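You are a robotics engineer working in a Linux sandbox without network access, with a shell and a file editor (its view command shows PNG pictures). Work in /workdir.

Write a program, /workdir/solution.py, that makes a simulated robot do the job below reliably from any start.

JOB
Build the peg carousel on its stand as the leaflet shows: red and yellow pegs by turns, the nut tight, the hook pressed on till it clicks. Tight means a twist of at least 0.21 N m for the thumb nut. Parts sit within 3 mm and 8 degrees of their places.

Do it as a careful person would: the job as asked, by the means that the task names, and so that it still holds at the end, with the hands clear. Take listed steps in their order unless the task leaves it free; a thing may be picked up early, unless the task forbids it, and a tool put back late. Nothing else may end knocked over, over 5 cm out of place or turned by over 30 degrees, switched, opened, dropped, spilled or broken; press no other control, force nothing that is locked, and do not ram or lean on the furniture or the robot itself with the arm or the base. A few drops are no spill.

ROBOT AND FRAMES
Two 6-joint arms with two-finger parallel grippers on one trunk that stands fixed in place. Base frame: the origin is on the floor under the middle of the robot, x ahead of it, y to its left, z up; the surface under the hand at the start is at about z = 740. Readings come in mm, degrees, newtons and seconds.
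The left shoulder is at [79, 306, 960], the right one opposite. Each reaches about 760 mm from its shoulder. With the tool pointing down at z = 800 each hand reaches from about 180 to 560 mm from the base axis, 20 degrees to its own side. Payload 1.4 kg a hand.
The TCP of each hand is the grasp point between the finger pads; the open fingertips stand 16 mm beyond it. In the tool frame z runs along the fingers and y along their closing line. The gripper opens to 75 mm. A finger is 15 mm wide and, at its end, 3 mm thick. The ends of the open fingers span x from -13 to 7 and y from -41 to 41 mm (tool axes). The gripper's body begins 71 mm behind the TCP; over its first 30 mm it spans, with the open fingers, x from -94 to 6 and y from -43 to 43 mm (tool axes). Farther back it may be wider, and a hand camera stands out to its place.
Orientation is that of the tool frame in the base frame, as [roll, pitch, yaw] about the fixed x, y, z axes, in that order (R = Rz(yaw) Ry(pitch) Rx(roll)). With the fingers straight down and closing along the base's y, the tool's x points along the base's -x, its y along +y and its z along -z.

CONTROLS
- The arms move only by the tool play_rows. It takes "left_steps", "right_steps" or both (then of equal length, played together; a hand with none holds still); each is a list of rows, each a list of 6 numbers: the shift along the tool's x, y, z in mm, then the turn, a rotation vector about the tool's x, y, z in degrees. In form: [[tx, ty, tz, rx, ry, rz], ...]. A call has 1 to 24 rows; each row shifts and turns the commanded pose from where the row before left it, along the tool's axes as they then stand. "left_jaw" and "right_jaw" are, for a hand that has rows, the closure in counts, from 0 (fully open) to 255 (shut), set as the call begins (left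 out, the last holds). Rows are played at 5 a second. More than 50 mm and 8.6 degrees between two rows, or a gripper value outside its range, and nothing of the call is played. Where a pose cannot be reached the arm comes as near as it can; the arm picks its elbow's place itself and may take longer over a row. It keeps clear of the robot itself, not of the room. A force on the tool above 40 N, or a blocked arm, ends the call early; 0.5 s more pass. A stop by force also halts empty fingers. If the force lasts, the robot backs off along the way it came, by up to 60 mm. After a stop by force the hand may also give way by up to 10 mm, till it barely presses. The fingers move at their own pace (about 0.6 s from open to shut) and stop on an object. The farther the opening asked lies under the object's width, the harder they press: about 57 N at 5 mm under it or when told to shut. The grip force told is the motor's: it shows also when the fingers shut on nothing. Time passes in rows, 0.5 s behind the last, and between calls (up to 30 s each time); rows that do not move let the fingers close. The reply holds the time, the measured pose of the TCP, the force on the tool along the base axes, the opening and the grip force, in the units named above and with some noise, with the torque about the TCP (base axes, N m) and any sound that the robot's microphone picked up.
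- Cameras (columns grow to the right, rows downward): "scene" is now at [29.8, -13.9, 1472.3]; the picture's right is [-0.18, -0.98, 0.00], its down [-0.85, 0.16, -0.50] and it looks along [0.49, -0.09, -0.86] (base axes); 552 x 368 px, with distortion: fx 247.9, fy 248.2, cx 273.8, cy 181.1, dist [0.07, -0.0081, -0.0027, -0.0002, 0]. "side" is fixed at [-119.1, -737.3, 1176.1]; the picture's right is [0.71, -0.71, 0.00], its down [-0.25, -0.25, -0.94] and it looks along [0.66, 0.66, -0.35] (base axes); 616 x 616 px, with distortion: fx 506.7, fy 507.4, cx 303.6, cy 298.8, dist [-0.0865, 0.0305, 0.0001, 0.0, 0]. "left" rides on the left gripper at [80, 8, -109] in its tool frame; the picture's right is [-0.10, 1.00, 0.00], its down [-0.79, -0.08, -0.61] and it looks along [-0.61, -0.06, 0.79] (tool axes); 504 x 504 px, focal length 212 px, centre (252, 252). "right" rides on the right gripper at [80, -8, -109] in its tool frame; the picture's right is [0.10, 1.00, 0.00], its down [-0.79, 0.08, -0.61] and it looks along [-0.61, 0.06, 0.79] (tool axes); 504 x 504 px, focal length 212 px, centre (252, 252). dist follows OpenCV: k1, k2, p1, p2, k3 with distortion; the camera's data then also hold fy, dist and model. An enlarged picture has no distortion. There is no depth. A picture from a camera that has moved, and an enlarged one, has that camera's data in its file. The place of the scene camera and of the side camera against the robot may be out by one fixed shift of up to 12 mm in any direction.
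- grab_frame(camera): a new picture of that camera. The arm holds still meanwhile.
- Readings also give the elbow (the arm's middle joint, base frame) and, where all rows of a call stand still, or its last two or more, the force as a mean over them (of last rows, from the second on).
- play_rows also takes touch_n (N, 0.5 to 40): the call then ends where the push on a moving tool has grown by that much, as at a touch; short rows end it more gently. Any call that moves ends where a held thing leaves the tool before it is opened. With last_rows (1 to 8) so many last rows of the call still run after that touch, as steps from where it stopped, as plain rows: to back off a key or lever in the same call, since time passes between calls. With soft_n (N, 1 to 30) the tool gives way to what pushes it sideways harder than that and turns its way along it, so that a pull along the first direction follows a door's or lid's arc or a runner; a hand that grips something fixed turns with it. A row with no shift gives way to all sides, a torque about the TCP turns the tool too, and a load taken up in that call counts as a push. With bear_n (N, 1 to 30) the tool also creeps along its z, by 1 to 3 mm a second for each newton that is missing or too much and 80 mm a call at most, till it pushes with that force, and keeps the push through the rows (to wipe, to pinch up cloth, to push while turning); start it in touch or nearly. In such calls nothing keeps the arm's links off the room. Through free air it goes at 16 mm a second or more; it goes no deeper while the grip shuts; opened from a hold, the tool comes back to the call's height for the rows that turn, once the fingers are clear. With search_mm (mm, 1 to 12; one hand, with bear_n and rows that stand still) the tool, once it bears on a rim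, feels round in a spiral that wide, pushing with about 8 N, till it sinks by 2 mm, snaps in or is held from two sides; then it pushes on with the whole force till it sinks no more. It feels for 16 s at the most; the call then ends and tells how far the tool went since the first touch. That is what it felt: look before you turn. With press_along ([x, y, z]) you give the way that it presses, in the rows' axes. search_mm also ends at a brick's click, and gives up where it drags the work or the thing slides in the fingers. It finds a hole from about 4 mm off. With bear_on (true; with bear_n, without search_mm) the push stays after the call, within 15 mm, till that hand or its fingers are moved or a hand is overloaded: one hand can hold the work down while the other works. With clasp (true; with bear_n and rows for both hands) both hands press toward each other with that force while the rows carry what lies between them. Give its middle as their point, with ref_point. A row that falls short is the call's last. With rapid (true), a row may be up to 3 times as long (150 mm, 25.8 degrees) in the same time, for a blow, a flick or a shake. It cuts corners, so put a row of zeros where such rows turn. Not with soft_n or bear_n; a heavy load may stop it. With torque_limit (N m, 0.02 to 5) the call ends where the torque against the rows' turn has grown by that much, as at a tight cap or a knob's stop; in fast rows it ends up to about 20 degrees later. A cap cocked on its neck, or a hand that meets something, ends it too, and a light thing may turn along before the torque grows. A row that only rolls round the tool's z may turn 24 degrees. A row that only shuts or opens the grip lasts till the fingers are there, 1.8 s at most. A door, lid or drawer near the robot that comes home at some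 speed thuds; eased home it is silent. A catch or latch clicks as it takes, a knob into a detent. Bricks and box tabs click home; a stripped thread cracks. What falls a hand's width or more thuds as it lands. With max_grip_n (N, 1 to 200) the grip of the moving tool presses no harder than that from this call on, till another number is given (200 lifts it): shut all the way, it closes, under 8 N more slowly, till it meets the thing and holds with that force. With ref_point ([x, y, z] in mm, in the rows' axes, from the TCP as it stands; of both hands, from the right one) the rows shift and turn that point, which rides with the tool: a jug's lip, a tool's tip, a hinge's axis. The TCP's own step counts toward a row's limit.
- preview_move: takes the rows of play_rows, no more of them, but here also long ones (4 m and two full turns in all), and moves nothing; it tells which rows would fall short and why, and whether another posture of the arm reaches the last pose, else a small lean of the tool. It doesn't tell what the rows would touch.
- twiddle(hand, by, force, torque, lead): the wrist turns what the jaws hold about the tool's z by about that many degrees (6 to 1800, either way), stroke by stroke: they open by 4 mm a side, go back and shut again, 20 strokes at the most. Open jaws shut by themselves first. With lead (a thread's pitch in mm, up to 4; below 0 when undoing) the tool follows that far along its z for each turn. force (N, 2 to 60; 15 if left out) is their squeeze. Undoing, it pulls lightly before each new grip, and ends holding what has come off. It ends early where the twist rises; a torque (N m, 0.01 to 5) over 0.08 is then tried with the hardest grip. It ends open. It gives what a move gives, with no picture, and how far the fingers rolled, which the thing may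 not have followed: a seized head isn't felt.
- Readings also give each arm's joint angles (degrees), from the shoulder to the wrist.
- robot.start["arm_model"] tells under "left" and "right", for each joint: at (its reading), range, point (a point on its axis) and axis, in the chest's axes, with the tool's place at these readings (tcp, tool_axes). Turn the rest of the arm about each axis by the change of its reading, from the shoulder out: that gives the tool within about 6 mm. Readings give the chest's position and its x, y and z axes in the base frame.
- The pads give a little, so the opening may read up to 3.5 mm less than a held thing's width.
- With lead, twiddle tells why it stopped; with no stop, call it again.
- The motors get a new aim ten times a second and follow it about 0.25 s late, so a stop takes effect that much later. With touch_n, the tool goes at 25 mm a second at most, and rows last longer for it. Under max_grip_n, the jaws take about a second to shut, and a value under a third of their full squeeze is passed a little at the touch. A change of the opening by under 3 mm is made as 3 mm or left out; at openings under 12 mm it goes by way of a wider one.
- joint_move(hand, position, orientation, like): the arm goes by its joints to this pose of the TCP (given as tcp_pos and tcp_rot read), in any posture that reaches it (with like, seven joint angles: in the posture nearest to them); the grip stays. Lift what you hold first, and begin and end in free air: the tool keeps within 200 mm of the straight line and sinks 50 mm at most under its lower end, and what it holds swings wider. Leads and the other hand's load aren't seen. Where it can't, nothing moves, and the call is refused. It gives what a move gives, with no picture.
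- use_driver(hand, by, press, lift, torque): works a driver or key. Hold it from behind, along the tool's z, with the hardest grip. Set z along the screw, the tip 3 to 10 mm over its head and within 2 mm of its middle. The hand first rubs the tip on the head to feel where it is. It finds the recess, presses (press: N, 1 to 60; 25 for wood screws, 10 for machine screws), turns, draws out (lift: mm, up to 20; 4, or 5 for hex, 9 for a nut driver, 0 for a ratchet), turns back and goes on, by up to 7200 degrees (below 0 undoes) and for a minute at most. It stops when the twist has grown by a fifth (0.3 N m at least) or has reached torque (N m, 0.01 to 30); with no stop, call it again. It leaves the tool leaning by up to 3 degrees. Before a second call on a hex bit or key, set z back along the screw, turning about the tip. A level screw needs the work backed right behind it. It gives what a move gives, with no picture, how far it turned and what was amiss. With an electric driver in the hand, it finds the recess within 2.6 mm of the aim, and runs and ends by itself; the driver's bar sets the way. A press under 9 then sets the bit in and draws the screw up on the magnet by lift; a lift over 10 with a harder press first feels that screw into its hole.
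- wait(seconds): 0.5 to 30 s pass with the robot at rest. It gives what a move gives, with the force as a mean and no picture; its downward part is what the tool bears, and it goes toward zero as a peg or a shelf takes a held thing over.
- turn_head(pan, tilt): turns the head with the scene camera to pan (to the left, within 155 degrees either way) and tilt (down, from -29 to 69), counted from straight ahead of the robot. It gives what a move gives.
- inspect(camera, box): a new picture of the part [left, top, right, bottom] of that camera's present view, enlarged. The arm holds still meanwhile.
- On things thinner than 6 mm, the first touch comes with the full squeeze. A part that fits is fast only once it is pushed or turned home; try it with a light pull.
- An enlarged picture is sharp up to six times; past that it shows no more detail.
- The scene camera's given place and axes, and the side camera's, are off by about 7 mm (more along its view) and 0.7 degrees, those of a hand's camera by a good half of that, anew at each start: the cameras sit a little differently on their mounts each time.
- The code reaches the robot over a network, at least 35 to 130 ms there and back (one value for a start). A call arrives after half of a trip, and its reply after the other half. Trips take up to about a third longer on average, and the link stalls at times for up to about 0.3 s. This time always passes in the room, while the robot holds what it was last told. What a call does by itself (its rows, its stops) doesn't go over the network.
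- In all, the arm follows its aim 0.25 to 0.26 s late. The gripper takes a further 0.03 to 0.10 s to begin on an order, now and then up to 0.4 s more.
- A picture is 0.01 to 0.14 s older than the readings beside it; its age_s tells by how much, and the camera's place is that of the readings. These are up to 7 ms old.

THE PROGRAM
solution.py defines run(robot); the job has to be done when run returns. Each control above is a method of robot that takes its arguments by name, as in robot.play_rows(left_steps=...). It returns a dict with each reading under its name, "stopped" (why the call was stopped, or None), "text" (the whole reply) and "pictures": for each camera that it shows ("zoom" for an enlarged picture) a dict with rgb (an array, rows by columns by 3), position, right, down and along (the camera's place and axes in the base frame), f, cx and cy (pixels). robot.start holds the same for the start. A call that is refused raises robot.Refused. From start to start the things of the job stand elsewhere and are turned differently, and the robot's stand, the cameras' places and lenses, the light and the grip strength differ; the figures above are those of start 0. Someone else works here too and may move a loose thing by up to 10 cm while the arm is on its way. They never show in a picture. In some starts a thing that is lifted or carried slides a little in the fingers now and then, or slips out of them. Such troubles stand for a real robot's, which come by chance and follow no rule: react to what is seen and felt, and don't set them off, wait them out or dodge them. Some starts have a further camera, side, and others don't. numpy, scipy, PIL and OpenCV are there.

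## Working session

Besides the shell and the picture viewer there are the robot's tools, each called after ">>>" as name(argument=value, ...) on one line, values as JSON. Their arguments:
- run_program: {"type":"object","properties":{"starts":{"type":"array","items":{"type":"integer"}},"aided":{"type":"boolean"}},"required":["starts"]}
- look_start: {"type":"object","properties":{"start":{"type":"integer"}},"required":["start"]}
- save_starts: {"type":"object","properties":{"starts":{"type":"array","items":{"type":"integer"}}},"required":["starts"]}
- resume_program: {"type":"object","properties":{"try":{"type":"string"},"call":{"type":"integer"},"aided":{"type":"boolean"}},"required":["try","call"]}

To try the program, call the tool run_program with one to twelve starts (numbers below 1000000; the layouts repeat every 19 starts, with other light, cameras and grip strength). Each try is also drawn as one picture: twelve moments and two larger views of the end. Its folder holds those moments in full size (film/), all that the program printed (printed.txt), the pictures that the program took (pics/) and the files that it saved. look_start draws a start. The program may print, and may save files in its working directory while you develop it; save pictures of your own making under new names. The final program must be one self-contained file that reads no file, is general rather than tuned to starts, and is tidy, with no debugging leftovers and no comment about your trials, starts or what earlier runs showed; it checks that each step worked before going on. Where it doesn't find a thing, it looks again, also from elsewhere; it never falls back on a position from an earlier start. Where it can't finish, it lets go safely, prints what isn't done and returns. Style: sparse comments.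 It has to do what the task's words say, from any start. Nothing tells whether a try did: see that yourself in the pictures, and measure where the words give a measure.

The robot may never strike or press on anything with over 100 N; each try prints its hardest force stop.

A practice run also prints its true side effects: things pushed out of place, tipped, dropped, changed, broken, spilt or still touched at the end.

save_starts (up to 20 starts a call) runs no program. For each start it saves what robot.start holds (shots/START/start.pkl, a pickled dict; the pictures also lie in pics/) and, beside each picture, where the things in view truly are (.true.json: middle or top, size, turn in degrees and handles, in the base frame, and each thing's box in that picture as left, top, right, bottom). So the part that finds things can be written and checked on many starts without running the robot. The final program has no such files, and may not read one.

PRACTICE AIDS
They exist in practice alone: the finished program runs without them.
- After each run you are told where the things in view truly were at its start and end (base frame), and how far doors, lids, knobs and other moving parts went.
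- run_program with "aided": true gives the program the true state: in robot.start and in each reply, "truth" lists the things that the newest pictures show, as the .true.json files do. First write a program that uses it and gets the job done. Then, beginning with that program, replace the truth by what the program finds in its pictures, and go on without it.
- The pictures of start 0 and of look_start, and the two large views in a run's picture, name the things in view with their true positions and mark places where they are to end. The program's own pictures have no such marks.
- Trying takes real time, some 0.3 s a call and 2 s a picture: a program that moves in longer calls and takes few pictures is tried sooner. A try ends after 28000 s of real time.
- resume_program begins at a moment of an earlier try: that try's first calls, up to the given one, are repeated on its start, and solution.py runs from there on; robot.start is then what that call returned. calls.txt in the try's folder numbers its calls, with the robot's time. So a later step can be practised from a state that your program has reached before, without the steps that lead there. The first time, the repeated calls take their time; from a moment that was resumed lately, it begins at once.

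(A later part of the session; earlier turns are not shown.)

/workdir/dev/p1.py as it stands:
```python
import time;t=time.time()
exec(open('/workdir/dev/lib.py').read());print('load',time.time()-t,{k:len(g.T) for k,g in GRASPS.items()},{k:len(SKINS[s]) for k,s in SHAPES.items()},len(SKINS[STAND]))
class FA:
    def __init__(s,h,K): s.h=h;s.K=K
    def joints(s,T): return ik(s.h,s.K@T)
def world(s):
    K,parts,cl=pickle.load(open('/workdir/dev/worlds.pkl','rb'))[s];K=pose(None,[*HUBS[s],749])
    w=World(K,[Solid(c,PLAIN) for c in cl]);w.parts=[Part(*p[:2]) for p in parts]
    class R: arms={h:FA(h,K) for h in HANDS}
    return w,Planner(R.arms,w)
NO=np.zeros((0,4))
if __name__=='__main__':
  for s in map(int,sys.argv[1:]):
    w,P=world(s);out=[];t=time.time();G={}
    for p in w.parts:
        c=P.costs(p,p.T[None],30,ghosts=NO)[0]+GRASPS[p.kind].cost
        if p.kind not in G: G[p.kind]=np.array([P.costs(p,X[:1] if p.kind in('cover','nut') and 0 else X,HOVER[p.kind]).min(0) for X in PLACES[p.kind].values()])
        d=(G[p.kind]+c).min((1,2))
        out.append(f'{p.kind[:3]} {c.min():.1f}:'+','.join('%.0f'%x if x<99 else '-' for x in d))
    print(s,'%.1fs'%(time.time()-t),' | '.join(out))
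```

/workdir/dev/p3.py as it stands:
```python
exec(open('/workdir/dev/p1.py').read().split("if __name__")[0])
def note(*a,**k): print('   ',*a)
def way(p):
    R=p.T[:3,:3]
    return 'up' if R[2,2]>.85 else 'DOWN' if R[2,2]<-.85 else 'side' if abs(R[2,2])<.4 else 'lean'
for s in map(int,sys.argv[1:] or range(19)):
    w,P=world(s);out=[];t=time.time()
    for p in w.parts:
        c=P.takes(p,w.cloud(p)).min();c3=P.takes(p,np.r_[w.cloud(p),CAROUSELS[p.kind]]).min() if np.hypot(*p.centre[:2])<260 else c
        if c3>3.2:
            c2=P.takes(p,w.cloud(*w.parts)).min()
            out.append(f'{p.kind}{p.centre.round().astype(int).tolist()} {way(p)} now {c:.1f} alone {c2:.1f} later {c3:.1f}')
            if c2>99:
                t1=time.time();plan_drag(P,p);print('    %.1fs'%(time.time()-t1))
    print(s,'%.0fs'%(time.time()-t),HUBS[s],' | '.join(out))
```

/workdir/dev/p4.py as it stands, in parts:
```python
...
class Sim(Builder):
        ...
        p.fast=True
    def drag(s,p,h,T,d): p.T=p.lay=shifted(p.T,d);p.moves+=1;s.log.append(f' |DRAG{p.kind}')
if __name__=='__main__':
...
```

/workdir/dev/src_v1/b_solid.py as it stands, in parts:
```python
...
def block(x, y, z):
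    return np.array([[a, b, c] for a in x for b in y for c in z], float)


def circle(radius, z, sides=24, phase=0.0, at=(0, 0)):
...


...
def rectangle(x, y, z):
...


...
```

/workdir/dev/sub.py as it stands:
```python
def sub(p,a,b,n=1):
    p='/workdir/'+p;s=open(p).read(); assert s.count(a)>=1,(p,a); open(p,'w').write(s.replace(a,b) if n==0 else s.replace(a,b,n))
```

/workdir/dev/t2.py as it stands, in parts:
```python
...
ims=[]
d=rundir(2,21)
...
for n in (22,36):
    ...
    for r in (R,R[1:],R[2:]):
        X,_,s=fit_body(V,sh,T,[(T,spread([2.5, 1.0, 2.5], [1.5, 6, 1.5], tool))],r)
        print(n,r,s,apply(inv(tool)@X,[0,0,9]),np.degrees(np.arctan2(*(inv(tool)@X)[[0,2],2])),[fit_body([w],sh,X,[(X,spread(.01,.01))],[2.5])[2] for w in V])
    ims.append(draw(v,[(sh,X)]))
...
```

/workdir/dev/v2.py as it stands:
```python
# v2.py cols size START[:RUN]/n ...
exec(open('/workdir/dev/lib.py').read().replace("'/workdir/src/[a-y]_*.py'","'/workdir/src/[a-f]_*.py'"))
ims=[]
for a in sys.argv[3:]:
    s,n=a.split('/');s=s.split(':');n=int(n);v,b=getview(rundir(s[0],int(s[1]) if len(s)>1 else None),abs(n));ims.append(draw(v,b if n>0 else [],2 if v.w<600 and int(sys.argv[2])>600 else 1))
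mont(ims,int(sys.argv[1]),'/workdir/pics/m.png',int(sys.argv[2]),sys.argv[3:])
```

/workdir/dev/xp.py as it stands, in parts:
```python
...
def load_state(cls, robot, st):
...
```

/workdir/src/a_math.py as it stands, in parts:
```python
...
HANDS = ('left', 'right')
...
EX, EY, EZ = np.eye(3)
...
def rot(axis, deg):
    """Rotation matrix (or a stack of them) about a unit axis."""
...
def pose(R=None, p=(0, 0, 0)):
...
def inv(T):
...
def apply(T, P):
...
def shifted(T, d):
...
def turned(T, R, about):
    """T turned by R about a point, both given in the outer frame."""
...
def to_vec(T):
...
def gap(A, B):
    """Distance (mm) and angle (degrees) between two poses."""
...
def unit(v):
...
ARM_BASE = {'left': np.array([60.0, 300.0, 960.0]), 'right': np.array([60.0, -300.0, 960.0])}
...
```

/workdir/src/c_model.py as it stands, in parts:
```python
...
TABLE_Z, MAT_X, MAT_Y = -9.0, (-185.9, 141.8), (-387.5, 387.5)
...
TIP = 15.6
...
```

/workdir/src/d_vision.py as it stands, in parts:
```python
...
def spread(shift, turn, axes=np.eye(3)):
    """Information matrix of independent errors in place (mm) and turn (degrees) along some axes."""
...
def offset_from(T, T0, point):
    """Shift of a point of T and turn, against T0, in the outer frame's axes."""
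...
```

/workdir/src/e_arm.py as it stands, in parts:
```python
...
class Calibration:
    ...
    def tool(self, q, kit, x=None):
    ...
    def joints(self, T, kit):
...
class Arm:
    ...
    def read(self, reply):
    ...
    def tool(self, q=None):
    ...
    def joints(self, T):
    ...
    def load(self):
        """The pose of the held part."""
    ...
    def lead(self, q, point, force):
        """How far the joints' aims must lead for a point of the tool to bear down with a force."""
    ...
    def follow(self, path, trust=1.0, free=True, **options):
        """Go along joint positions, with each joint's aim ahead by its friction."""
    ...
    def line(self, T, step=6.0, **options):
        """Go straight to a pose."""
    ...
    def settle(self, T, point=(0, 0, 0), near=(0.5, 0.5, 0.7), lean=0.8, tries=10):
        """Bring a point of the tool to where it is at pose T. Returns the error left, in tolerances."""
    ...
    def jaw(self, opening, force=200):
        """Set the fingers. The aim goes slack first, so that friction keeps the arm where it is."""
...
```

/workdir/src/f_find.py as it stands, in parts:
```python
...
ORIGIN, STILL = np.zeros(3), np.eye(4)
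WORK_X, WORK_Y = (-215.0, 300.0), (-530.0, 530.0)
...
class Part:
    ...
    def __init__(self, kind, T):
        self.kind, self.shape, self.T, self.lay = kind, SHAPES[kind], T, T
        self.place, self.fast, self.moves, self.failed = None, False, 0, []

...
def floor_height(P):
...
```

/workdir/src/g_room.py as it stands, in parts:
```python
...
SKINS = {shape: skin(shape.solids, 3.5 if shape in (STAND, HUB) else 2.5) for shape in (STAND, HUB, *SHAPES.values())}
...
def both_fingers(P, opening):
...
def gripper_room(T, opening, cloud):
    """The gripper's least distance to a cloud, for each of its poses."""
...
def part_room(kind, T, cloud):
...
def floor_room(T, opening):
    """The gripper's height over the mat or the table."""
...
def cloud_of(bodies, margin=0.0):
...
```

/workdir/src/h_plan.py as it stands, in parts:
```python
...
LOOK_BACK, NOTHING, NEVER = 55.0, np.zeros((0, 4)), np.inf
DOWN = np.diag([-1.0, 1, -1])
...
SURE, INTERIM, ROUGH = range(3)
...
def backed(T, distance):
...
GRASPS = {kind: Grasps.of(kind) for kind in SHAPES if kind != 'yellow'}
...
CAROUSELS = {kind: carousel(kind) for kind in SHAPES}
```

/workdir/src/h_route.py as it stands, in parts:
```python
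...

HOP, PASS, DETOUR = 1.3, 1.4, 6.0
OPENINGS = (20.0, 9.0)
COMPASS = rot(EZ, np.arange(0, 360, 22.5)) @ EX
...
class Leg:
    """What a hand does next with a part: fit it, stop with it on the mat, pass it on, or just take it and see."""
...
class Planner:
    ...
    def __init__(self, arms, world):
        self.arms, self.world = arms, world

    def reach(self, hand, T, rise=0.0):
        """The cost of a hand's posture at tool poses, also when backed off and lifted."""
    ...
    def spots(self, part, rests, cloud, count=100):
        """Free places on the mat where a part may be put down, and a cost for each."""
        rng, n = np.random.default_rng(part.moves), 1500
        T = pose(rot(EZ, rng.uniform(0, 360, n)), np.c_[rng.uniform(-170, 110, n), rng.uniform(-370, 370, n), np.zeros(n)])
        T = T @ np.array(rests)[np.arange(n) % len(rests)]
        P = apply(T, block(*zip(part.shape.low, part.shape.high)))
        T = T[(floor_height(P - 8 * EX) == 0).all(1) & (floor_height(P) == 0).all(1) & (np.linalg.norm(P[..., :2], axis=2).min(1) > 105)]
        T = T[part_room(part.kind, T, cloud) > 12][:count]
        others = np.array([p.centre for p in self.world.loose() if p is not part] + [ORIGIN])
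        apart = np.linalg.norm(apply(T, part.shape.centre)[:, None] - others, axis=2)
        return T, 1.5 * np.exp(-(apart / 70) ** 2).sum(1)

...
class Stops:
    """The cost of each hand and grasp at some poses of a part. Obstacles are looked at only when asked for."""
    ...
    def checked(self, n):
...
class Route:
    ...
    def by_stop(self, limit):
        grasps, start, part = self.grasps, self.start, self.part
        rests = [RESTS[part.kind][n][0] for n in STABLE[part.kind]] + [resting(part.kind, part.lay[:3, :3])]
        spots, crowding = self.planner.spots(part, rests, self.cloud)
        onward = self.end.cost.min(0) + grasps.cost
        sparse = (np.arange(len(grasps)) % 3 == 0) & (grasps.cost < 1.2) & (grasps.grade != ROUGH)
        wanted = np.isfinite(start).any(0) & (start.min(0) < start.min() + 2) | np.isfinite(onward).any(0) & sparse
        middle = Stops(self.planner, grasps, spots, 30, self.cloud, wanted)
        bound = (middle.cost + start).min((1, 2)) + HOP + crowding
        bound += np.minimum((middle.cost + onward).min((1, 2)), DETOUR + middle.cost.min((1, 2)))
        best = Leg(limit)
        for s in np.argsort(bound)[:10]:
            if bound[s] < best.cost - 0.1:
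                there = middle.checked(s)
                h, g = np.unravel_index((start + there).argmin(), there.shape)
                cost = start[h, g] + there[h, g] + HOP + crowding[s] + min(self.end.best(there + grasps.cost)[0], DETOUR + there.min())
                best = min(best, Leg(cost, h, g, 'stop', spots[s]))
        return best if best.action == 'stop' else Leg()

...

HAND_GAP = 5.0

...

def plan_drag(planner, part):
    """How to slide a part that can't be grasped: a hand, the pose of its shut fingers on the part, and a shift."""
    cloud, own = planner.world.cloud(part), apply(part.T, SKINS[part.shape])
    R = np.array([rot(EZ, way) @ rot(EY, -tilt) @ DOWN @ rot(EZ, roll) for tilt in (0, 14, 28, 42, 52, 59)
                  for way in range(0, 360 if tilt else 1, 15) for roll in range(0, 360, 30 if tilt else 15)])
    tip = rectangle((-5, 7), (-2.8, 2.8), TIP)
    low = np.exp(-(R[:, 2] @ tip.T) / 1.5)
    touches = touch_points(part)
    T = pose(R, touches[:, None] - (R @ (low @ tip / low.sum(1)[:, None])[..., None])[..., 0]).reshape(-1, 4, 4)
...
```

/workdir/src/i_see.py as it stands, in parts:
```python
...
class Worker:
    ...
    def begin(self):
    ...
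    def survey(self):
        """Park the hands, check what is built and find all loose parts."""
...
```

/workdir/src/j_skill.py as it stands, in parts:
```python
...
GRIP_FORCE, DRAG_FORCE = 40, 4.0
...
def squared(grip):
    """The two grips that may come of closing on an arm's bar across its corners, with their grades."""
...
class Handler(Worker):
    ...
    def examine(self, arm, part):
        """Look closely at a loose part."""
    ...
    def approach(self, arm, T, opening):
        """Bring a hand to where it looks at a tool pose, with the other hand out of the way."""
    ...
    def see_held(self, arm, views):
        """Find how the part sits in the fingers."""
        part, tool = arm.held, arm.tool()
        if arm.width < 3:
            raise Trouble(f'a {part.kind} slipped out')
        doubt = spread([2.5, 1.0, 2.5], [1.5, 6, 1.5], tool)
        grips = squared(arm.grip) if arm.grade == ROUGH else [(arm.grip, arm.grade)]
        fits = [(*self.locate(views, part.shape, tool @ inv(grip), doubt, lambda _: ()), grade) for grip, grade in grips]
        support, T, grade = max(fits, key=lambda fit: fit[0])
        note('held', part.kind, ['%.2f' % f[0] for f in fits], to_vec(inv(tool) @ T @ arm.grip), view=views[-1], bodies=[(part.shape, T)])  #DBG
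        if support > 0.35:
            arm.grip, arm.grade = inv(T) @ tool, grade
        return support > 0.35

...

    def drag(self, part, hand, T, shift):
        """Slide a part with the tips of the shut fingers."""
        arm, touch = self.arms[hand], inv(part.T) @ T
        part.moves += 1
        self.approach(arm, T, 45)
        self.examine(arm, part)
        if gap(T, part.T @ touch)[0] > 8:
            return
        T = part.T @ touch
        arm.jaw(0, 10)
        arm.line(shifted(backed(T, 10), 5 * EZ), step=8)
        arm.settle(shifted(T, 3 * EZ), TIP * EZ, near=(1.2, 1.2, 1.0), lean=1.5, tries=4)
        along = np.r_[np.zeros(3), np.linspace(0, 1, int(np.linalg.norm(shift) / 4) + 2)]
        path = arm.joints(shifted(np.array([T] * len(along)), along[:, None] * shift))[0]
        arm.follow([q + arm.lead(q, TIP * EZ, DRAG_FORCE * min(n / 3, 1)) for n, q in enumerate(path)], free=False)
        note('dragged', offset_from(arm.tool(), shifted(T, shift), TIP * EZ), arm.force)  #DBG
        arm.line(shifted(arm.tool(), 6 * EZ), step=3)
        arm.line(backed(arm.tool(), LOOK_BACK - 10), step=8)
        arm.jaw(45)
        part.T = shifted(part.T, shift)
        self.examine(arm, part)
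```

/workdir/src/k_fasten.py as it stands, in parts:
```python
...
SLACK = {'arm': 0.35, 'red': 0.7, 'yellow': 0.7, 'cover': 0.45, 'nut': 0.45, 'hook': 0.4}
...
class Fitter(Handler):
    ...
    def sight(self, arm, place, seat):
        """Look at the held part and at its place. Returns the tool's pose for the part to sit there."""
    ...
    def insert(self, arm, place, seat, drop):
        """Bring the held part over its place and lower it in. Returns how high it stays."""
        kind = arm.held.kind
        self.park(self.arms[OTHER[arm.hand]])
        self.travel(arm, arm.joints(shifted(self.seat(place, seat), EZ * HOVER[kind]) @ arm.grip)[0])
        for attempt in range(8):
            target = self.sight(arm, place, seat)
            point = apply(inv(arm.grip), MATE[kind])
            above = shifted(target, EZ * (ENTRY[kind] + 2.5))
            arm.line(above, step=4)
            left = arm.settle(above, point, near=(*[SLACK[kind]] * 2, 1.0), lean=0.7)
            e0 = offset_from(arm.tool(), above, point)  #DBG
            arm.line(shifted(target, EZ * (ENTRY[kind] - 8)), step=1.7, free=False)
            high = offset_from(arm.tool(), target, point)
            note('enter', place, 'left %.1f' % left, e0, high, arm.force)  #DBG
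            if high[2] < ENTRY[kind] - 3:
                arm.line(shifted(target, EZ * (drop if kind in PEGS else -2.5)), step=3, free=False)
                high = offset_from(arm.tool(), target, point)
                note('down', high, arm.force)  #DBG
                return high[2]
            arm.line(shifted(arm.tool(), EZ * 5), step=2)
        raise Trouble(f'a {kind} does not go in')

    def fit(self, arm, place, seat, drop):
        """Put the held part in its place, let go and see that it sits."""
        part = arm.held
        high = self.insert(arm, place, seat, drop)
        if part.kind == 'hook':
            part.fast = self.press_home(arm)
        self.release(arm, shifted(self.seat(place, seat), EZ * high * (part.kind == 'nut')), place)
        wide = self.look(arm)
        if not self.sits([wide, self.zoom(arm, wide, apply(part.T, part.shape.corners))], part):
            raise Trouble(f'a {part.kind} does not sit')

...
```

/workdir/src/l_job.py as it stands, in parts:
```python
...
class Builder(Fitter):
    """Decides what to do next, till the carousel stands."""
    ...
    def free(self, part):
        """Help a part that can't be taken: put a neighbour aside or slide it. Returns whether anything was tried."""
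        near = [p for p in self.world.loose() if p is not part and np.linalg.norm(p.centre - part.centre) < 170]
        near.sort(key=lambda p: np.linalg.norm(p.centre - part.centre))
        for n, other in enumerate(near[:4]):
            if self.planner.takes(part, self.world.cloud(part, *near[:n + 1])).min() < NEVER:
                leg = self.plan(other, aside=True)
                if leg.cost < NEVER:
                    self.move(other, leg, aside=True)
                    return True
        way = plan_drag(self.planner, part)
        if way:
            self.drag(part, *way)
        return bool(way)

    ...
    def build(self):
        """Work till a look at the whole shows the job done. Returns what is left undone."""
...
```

View /workdir/pics/m.png

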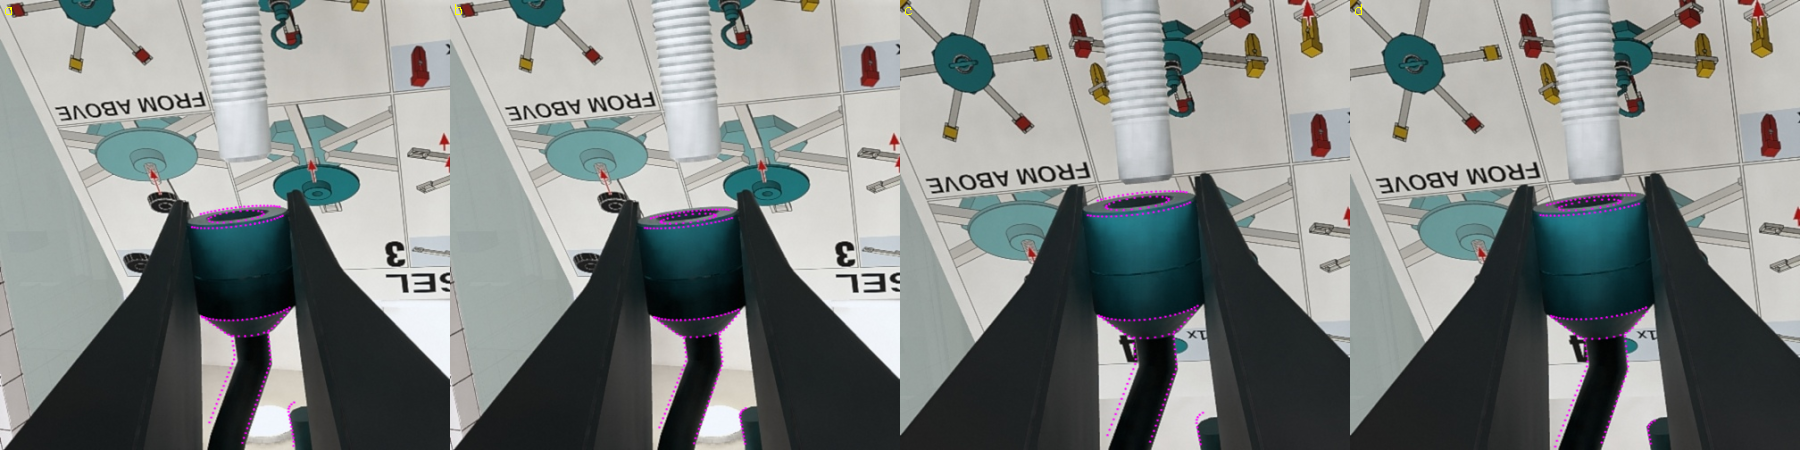

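```bash
cd /workdir; cat > /tmp/ed.py <<'EOF'
exec(open('/workdir/dev/sub.py').read())
sub('src/j_skill.py',"""        grips = squared(arm.grip)""","""        if part.kind == 'hook':
            spin = np.r_[ORIGIN, 8 * arm.load()[:3, 2]]
            doubt = np.linalg.inv(np.linalg.inv(doubt) + np.outer(spin, spin))
        grips = squared(arm.grip)""")
sub('dev/t2.py',"[(T,spread([2.5, 1.0, 2.5], [1.5, 6, 1.5], tool))]","[(T,np.linalg.inv(np.linalg.inv(spread([2.5, 1.0, 2.5], [1.5, 6, 1.5], tool))+np.outer(*[np.r_[0,0,0,8*T[:3,2]]]*2)))]")
sub('dev/t2.py',"print(n,r,s,","print(n,to_vec(inv(T)@X),s,")
EOF
python3 /tmp/ed.py; python3 dev/t2.py
```

```text
22 [-0.68 -2.02  0.86 -2.    1.04 -0.19] [0.51 0.24] [-5.67  2.16 13.92] -113.17830440787424 [array([0.61, 0.27]), array([0.45, 0.22])]
22 [-0.72 -2.01  0.85 -2.02  1.05 -0.04] [0.52 0.24] [-5.66  2.12 13.93] -113.21072890764883 [array([0.62, 0.27]), array([0.45, 0.22])]
22 [-0.82 -1.96  0.85 -1.96  1.13 -0.11] [0.52 0.23] [-5.67  2.02 13.94] -113.19191733325175 [array([0.61, 0.27]), array([0.44, 0.22])]
36 [-0.83 -1.71  0.72 -2.31  1.45 -0.31] [0.61 0.23] [-5.44  1.9  13.72] -113.6556196058503 [array([0.74, 0.24]), array([0.51, 0.24])]
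36 [-0.81 -1.72  0.72 -2.31  1.42 -0.29] [0.6  0.23] [-5.45  1.92 13.72] -113.64024515333182 [array([0.75, 0.24]), array([0.5 , 0.24])]
36 [-0.8  -1.74  0.66 -2.46  1.46 -0.34] [0.61 0.24] [-5.39  1.93 13.73] -113.79326366068452 [array([0.73, 0.27]), array([0.49, 0.25])]
```

```bash
cd /workdir; python3 - <<'EOF'
s=open('src/h_route.py').read()
s=s[:s.index("HAND_GAP = 5.0")]+'''# ---------------------------------------------------------------- sliding a part that can't be grasped

RUN_UP = 6.0
TIPS = both_fingers(rectangle((-5, 7), (0, 2.8), TIP), 0)
LEANS = np.array([rot(EZ, way) @ rot(EY, -tilt) @ DOWN @ rot(EZ, roll) for tilt in (0, 14, 28, 42, 52, 59)
                  for way in range(0, 360 if tilt else 1, 15) for roll in range(0, 360, 30 if tilt else 15)])


def strokes(part):
    """Yields a point for the fingertips, a way, and the part's pose after each 5 mm of that way.

    The cover is drawn along by its top, any other part is pushed from behind."""
    P = apply(part.T, SKINS[part.shape])
    middle, inertia = P.mean(0), P[:, :2].var(0).sum()
    for way in COMPASS:
        if part.kind == 'cover':
            for touch in apply(part.T, np.r_[circle(10.5, 15.3, 4), circle(32, 3.2, 6)]):
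                yield touch, way, shifted(np.array([part.T] * 27), np.arange(27)[:, None] * 5 * way)
            continue
        for aside in np.arange(-3, 4) * np.sqrt(inertia) / 2:
            near = P[np.abs((P - middle) @ np.cross(EZ, way) - aside) < 4]
            if len(near):
                touch, poses = near[(near @ way).argmin()].copy(), [part.T]
                touch[2] = max(near[:, 2].min() + 1, floor_height(touch - RUN_UP * way) + 2.5, floor_height(touch) + 2.5)
                while len(poses) < 23 and gap(poses[-1], part.T)[1] < 45:
                    at, centre = apply(poses[-1] @ inv(part.T), np.array([touch, middle]))
                    lever = (at - centre) * [1, 1, 0]
                    turn = np.degrees(np.cross(lever, 5 * way)[2] / (inertia + lever @ lever))
                    poses.append(shifted(turned(poses[-1], rot(EZ, turn), at), 5 * way))
                yield touch, way, np.array(poses)


def finger_stroke(planner, part, touch, way, length, cloud):
    """The cheapest way for shut fingers to make a stroke: the cost, the hand and its pose at the first touch."""
    pushing = part.kind != 'cover'
    tips = TIPS @ np.swapaxes(LEANS, 1, 2)
    share = np.exp(tips @ (way * pushing - EZ) / 1.5)[..., None]
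    T = pose(LEANS, touch - np.c_[((share * tips).sum(1) / share.sum(1))[:, :2], tips[..., 2].min(1)])
    start, end = shifted(T, -RUN_UP * way if pushing else 3 * EZ), shifted(T, way * length)
    cost = np.array([planner.reach(hand, start, 20) + 0.5 * planner.reach(hand, end, 20) for hand in HANDS])
    k = np.flatnonzero(np.isfinite(cost).any(0))
    for back in (0, 15):
        k = k[gripper_room(backed(start[k], back), 0, cloud_of([part.body])) > 1.0]
    room = np.full(len(T), 8.0)
    for X in ([backed(X, back) for back in (0, 15, 35, LOOK_BACK) for X in (start, end)]
              + [shifted(T, way * d) for d in np.arange(0, length, 7.0)]):
        if len(k):
            room[k] = np.minimum(room[k], np.minimum(gripper_room(X[k], 0, cloud), 4 * floor_room(X[k], 0)))
            k = k[room[k] > 2]
    if not len(k):
        return NEVER, None, None
    cost = cost[:, k] + (8 - room[k]) / 6
    h, n = np.unravel_index(cost.argmin(), cost.shape)
    return cost[h, n], HANDS[h], T[k[n]]


def plan_slide(planner, part):
    """How to slide a part to where it can be grasped: a hand, its pose at the first touch and a shift; or None."""
    cloud, own = planner.world.cloud(part), SKINS[part.shape][::3]
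    snug = min(part_room(part.kind, part.T[None], cloud)[0], 2)
    options, ends, costs = [], [], []
    for touch, way, poses in strokes(part):
        P = apply(poses, own)
        height = (P[..., 2] - floor_height(P)).min(1)
        inside = (P[..., :2] > [MAT_X[0] - 5, WORK_Y[0] + 20]).all((1, 2)) & (P[..., :2] < [WORK_X[1], WORK_Y[1] - 20]).all((1, 2))
        rub = snug - part_room(part.kind, poses, cloud)
        for n in {min(n, len(poses) - 1) for n in (4, 7, 11, 18, 26)}:
            if inside[n] and height[:n + 1].min() > min(height[0], 0) - 2:
                options.append((touch, way, 5.0 * n))
                ends.append(poses[n])
                costs.append(n / 30 + gap(poses[n], part.T)[1] / 60 + 3.0 * (rub[:n + 1].max() > 1.5))
    grasps = GRASPS[part.kind]
    grasps = grasps[planner.rng.permutation(len(grasps))[:800]]
    stops = Stops(planner, grasps, np.array(ends), 30, np.r_[cloud, CAROUSELS[part.kind]])
    worth = grasps.cost + 2.0 * (grasps.grade == ROUGH)
    shoulders = apply(inv(planner.world.kit), np.array(list(ARM_BASE.values())))
    far = np.linalg.norm(apply(np.array(ends), part.shape.centre)[:, None, :2] - shoulders[:, :2], axis=2).min(1)
    hopeless = DETOUR + np.abs(far - 450) / 50 - np.array([length for *_, length in options]) / 100
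    bound = costs + np.minimum((stops.cost + worth).min((1, 2)), hopeless)
    best = (NEVER, None)
    for s in np.argsort(bound):
        if bound[s] > best[0] - 0.5:
            break
        cost = costs[s] + min((stops.checked(s) + worth).min(), hopeless[s])
        if cost < best[0] - 0.5:
            touch, way, length = options[s]
            effort, hand, T = finger_stroke(planner, part, touch, way, length, cloud)
            best = min(best, (cost + effort, (hand, T, way * length)), key=lambda b: b[0])
    note('slide', part.kind, '%.1f' % best[0], best[1] and (best[1][0], best[1][1][:3, 2], apply(inv(part.T) @ best[1][1], TIP * EZ), best[1][2]))  #DBG
    return best[1]
'''
open('src/h_route.py','w').write(s)
exec(open('/workdir/dev/sub.py').read())
sub('src/h_route.py',"HOP, PASS, DETOUR = 1.3, 1.4, 6.0\n","HOP, PASS, DETOUR, HAND_GAP = 1.3, 1.4, 6.0, 5.0\n")
sub('src/h_route.py',"        self.arms, self.world = arms, world\n","        self.arms, self.world, self.rng = arms, world, np.random.default_rng(0)\n")
sub('src/h_route.py',"rng, n = np.random.default_rng(part.moves), 1500","rng, n = self.rng, 1500")
sub('src/h_route.py',"""        P = apply(T, block(*zip(part.shape.low, part.shape.high)))
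""","""        T = np.concatenate([part.spots, T])
        P = apply(T, block(*zip(part.shape.low, part.shape.high)))
""")
sub('src/f_find.py',"self.place, self.fast, self.moves, self.failed = None, False, 0, []","self.place, self.fast, self.moves, self.failed, self.spots = None, False, 0, [], np.zeros((0, 4, 4))")
sub('src/h_route.py',"""        return best if best.action == 'stop' else Leg()""","""        if best.action != 'stop':
            return Leg()
        part.spots = np.r_[[best.target], part.spots[:3]]
        return best""")
sub('src/l_job.py',"""        way = plan_drag(self.planner, part)
        if way:
            self.drag(part, *way)
""","""        way = plan_slide(self.planner, part)
        if way:
            self.slide(part, *way)
            self.survey()
""")
s=open('src/j_skill.py').read()
s=s[:s.index("    def drag(self")]+'''    def slide(self, part, hand, T, shift):
        """Slide a part with the tips of the shut fingers, which first touch it at pose T."""
        arm, touch, pushing = self.arms[hand], inv(part.T) @ T, part.kind != 'cover'
        run_up = -RUN_UP * unit(shift) if pushing else 3 * EZ
        self.approach(arm, shifted(T, run_up), 40)
        self.examine(arm, part)
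        moved = apply(part.T @ touch, TIP * EZ) - apply(T, TIP * EZ)
        if np.linalg.norm(moved) > 7:
            return
        # Between fixed things the fingers keep to their planned line.
        T = shifted(T, (moved @ unit(shift)) * unit(shift) if pushing else moved)
        arm.jaw(0, 10)
        arm.line(backed(shifted(T, run_up), 12), step=7)
        arm.line(shifted(T, run_up), step=4)
        arm.settle(shifted(T, run_up), TIP * EZ, near=(1.2, 1.2, 0.8), lean=1.5, tries=4)
        along = np.r_[np.zeros(3), np.linspace(0, 1, int(np.linalg.norm(shift) / 4) + 2)]
        path = arm.joints(shifted(np.array([T] * len(along)), along[:, None] * shift))[0]
        arm.follow([q + arm.lead(q, TIP * EZ, 0 if pushing else DRAG_FORCE * min(n / 3, 1)) for n, q in enumerate(path)],
                   free=False, touch_n=15)
        note('slid', offset_from(arm.tool(), shifted(T, shift), TIP * EZ), arm.force)  #DBG
        arm.line(shifted(arm.tool(), -3 * unit(shift) if pushing else 6 * EZ), step=3)
        arm.line(backed(arm.tool(), LOOK_BACK), step=7)
        part.T = shifted(part.T, shift)
'''
open('src/j_skill.py','w').write(s)
sub('src/k_fasten.py',"""        for attempt in range(8):
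            target = self.sight(arm, place, seat)
""","""        for nudge in (0, 0, 1, -1, 2, -2, 0, 3, -3, 1, -1):
            # A picture tells least along the line of sight, so further tries search that way.
            target = self.sight(arm, place, seat)
            target = shifted(target, nudge * 1.8 * SLACK[kind] * unit((target @ arm.mount)[:3, 2] * [1, 1, 0]))
""")
sub('dev/p4.py',"def drag(s,p,h,T,d):","def survey(s): pass\n    def slide(s,p,h,T,d):")
sub('dev/p3.py',"plan_drag","plan_slide")
EOF
export OMP_NUM_THREADS=1; python3 dev/p3.py 11 12 > /tmp/a.txt & python3 dev/p3.py 15 17; wait; cat /tmp/a.txt
```

```text
load 4.209423542022705 {'arm': 9994, 'red': 1969, 'cover': 2565, 'nut': 4992, 'hook': 4932, 'yellow': 1969} {'arm': 586, 'red': 464, 'yellow': 464, 'cover': 978, 'nut': 247, 'hook': 739} 5303
    slide cover 1.7 ('right', array([ 0.76,  0.2 , -0.62]), array([-14.14, -22.41,   7.87]), array([-38.89, -38.89,   0.  ]))
    4.0s
    slide arm 3.0 ('left', array([ 0.76,  0.2 , -0.62]), array([-13.72,  10.96,   7.63]), array([26.79, 64.67,  0.  ]))
    1.2s
15 13s (510, 150) cover[232, -280, -1] up now inf alone inf later inf | arm[122, 300, 9] side now inf alone inf later inf
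    slide red 8.1 ('right', array([ 0.12,  0.21, -0.97]), array([  6.05, -12.33, -13.03]), array([ -0., -20.,   0.]))
    28.7s
17 38s (410, 250) red[-79, -224, 12] side now inf alone inf later inf
load 4.154070138931274 {'arm': 9994, 'red': 1969, 'cover': 2565, 'nut': 4992, 'hook': 4932, 'yellow': 1969} {'arm': 586, 'red': 464, 'yellow': 464, 'cover': 978, 'nut': 247, 'hook': 739} 5303
    slide yellow 3.2 ('left', array([ 0.33, -0.58, -0.74]), array([  5.12, -12.76,   0.6 ]), array([-28.28, -28.28,   0.  ]))
    8.0s
11 17s (510, 50) red[1, -130, 32] up now 0.3 alone 0.3 later inf | yellow[-127, -273, 12] side now inf alone inf later inf
    slide cover 2.8 ('right', array([ 0.83, -0.22, -0.52]), array([-9.41, -5.37, 20.38]), array([ -49.75, -120.1 ,    0.  ]))
    1.2s
12 7s (560, 0) cover[233, -301, -1] up now inf alone inf later inf | nut[35, -120, 5] up now 1.6 alone 1.6 later inf
```

```bash
cd /workdir; cat > /tmp/ed.py <<'EOF'
exec(open('/workdir/dev/sub.py').read())
sub('src/h_route.py',"gap(poses[-1], part.T)[1] < 45","gap(poses[-1], part.T)[1] < 80")
sub('src/h_route.py',"np.arange(-3, 4) * np.sqrt(inertia) / 2:","np.array([0, -1, 1, -2, 2, -3, 3, -4.5, 4.5, -6, 6]) * np.sqrt(inertia) / 4:")
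sub('src/h_route.py',"""                touch, poses = near[(near @ way).argmin()].copy(), [part.T]
""","""                touch, poses = middle + aside * np.cross(EZ, way) + ((near - middle) @ way).min() * way, [part.T]
""")
EOF
python3 /tmp/ed.py
export OMP_NUM_THREADS=1; python3 dev/p3.py 11 15 > /tmp/a.txt & python3 dev/p3.py 17; wait; cat /tmp/a.txt
```

```text
load 4.422662019729614 {'arm': 9994, 'red': 1969, 'cover': 2565, 'nut': 4992, 'hook': 4932, 'yellow': 1969} {'arm': 586, 'red': 464, 'yellow': 464, 'cover': 978, 'nut': 247, 'hook': 739} 5303
    slide red 3.0 ('left', array([-0.12, -0.21, -0.97]), array([ 5.88, 17.48,  2.44]), array([ 0., 70.,  0.]))
    38.4s
17 48s (410, 250) red[-79, -224, 12] side now inf alone inf later inf
load 4.410924673080444 {'arm': 9994, 'red': 1969, 'cover': 2565, 'nut': 4992, 'hook': 4932, 'yellow': 1969} {'arm': 586, 'red': 464, 'yellow': 464, 'cover': 978, 'nut': 247, 'hook': 739} 5303
    slide yellow 2.5 ('right', array([ 0.21, -0.12, -0.97]), array([ 5.18, 20.09,  9.98]), array([-24.75,  24.75,   0.  ]))
    14.6s
11 25s (510, 50) red[1, -130, 32] up now 0.3 alone 0.3 later inf | yellow[-127, -273, 12] side now inf alone inf later inf
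    slide cover 1.7 ('right', array([ 0.76,  0.2 , -0.62]), array([-14.14, -22.41,   7.87]), array([-38.89, -38.89,   0.  ]))
    4.3s
    slide arm 3.0 ('left', array([ 0.67,  0.  , -0.74]), array([-17.78,  -0.44,   2.7 ]), array([-7.65, 18.48,  0.  ]))
    2.4s
15 16s (510, 150) cover[232, -280, -1] up now inf alone inf later inf | arm[122, 300, 9] side now inf alone inf later inf
```

```bash
cd /workdir; cat > /tmp/ed.py <<'EOF'
exec(open('/workdir/dev/sub.py').read())
sub('src/j_skill.py',"""        if np.linalg.norm(moved) > 7:
            return
""","""        if np.linalg.norm(moved) > (3 if pushing else 7):
            return
""")
sub('src/j_skill.py',"""        part.T = shifted(part.T, shift)
""","""        part.T = shifted(part.T, shift)
        self.survey()
""")
sub('src/l_job.py',"""            self.slide(part, *way)
            self.survey()
""","""            self.slide(part, *way)
""")
EOF
python3 /tmp/ed.py
cat > dev/full.py <<'EOF'


def run(robot):
    global LIMIT
    LIMIT = 3300
    try:
        if 'STATE' in globals():
            w = load_state(Builder, robot, STATE)
        else:
            w = Builder(robot)
            w.begin()
        note('UNDONE', w.build())
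    except Exception:
        note(traceback.format_exc())
EOF
dev/mk.sh dev/full.py
```

```text
(no output)
```

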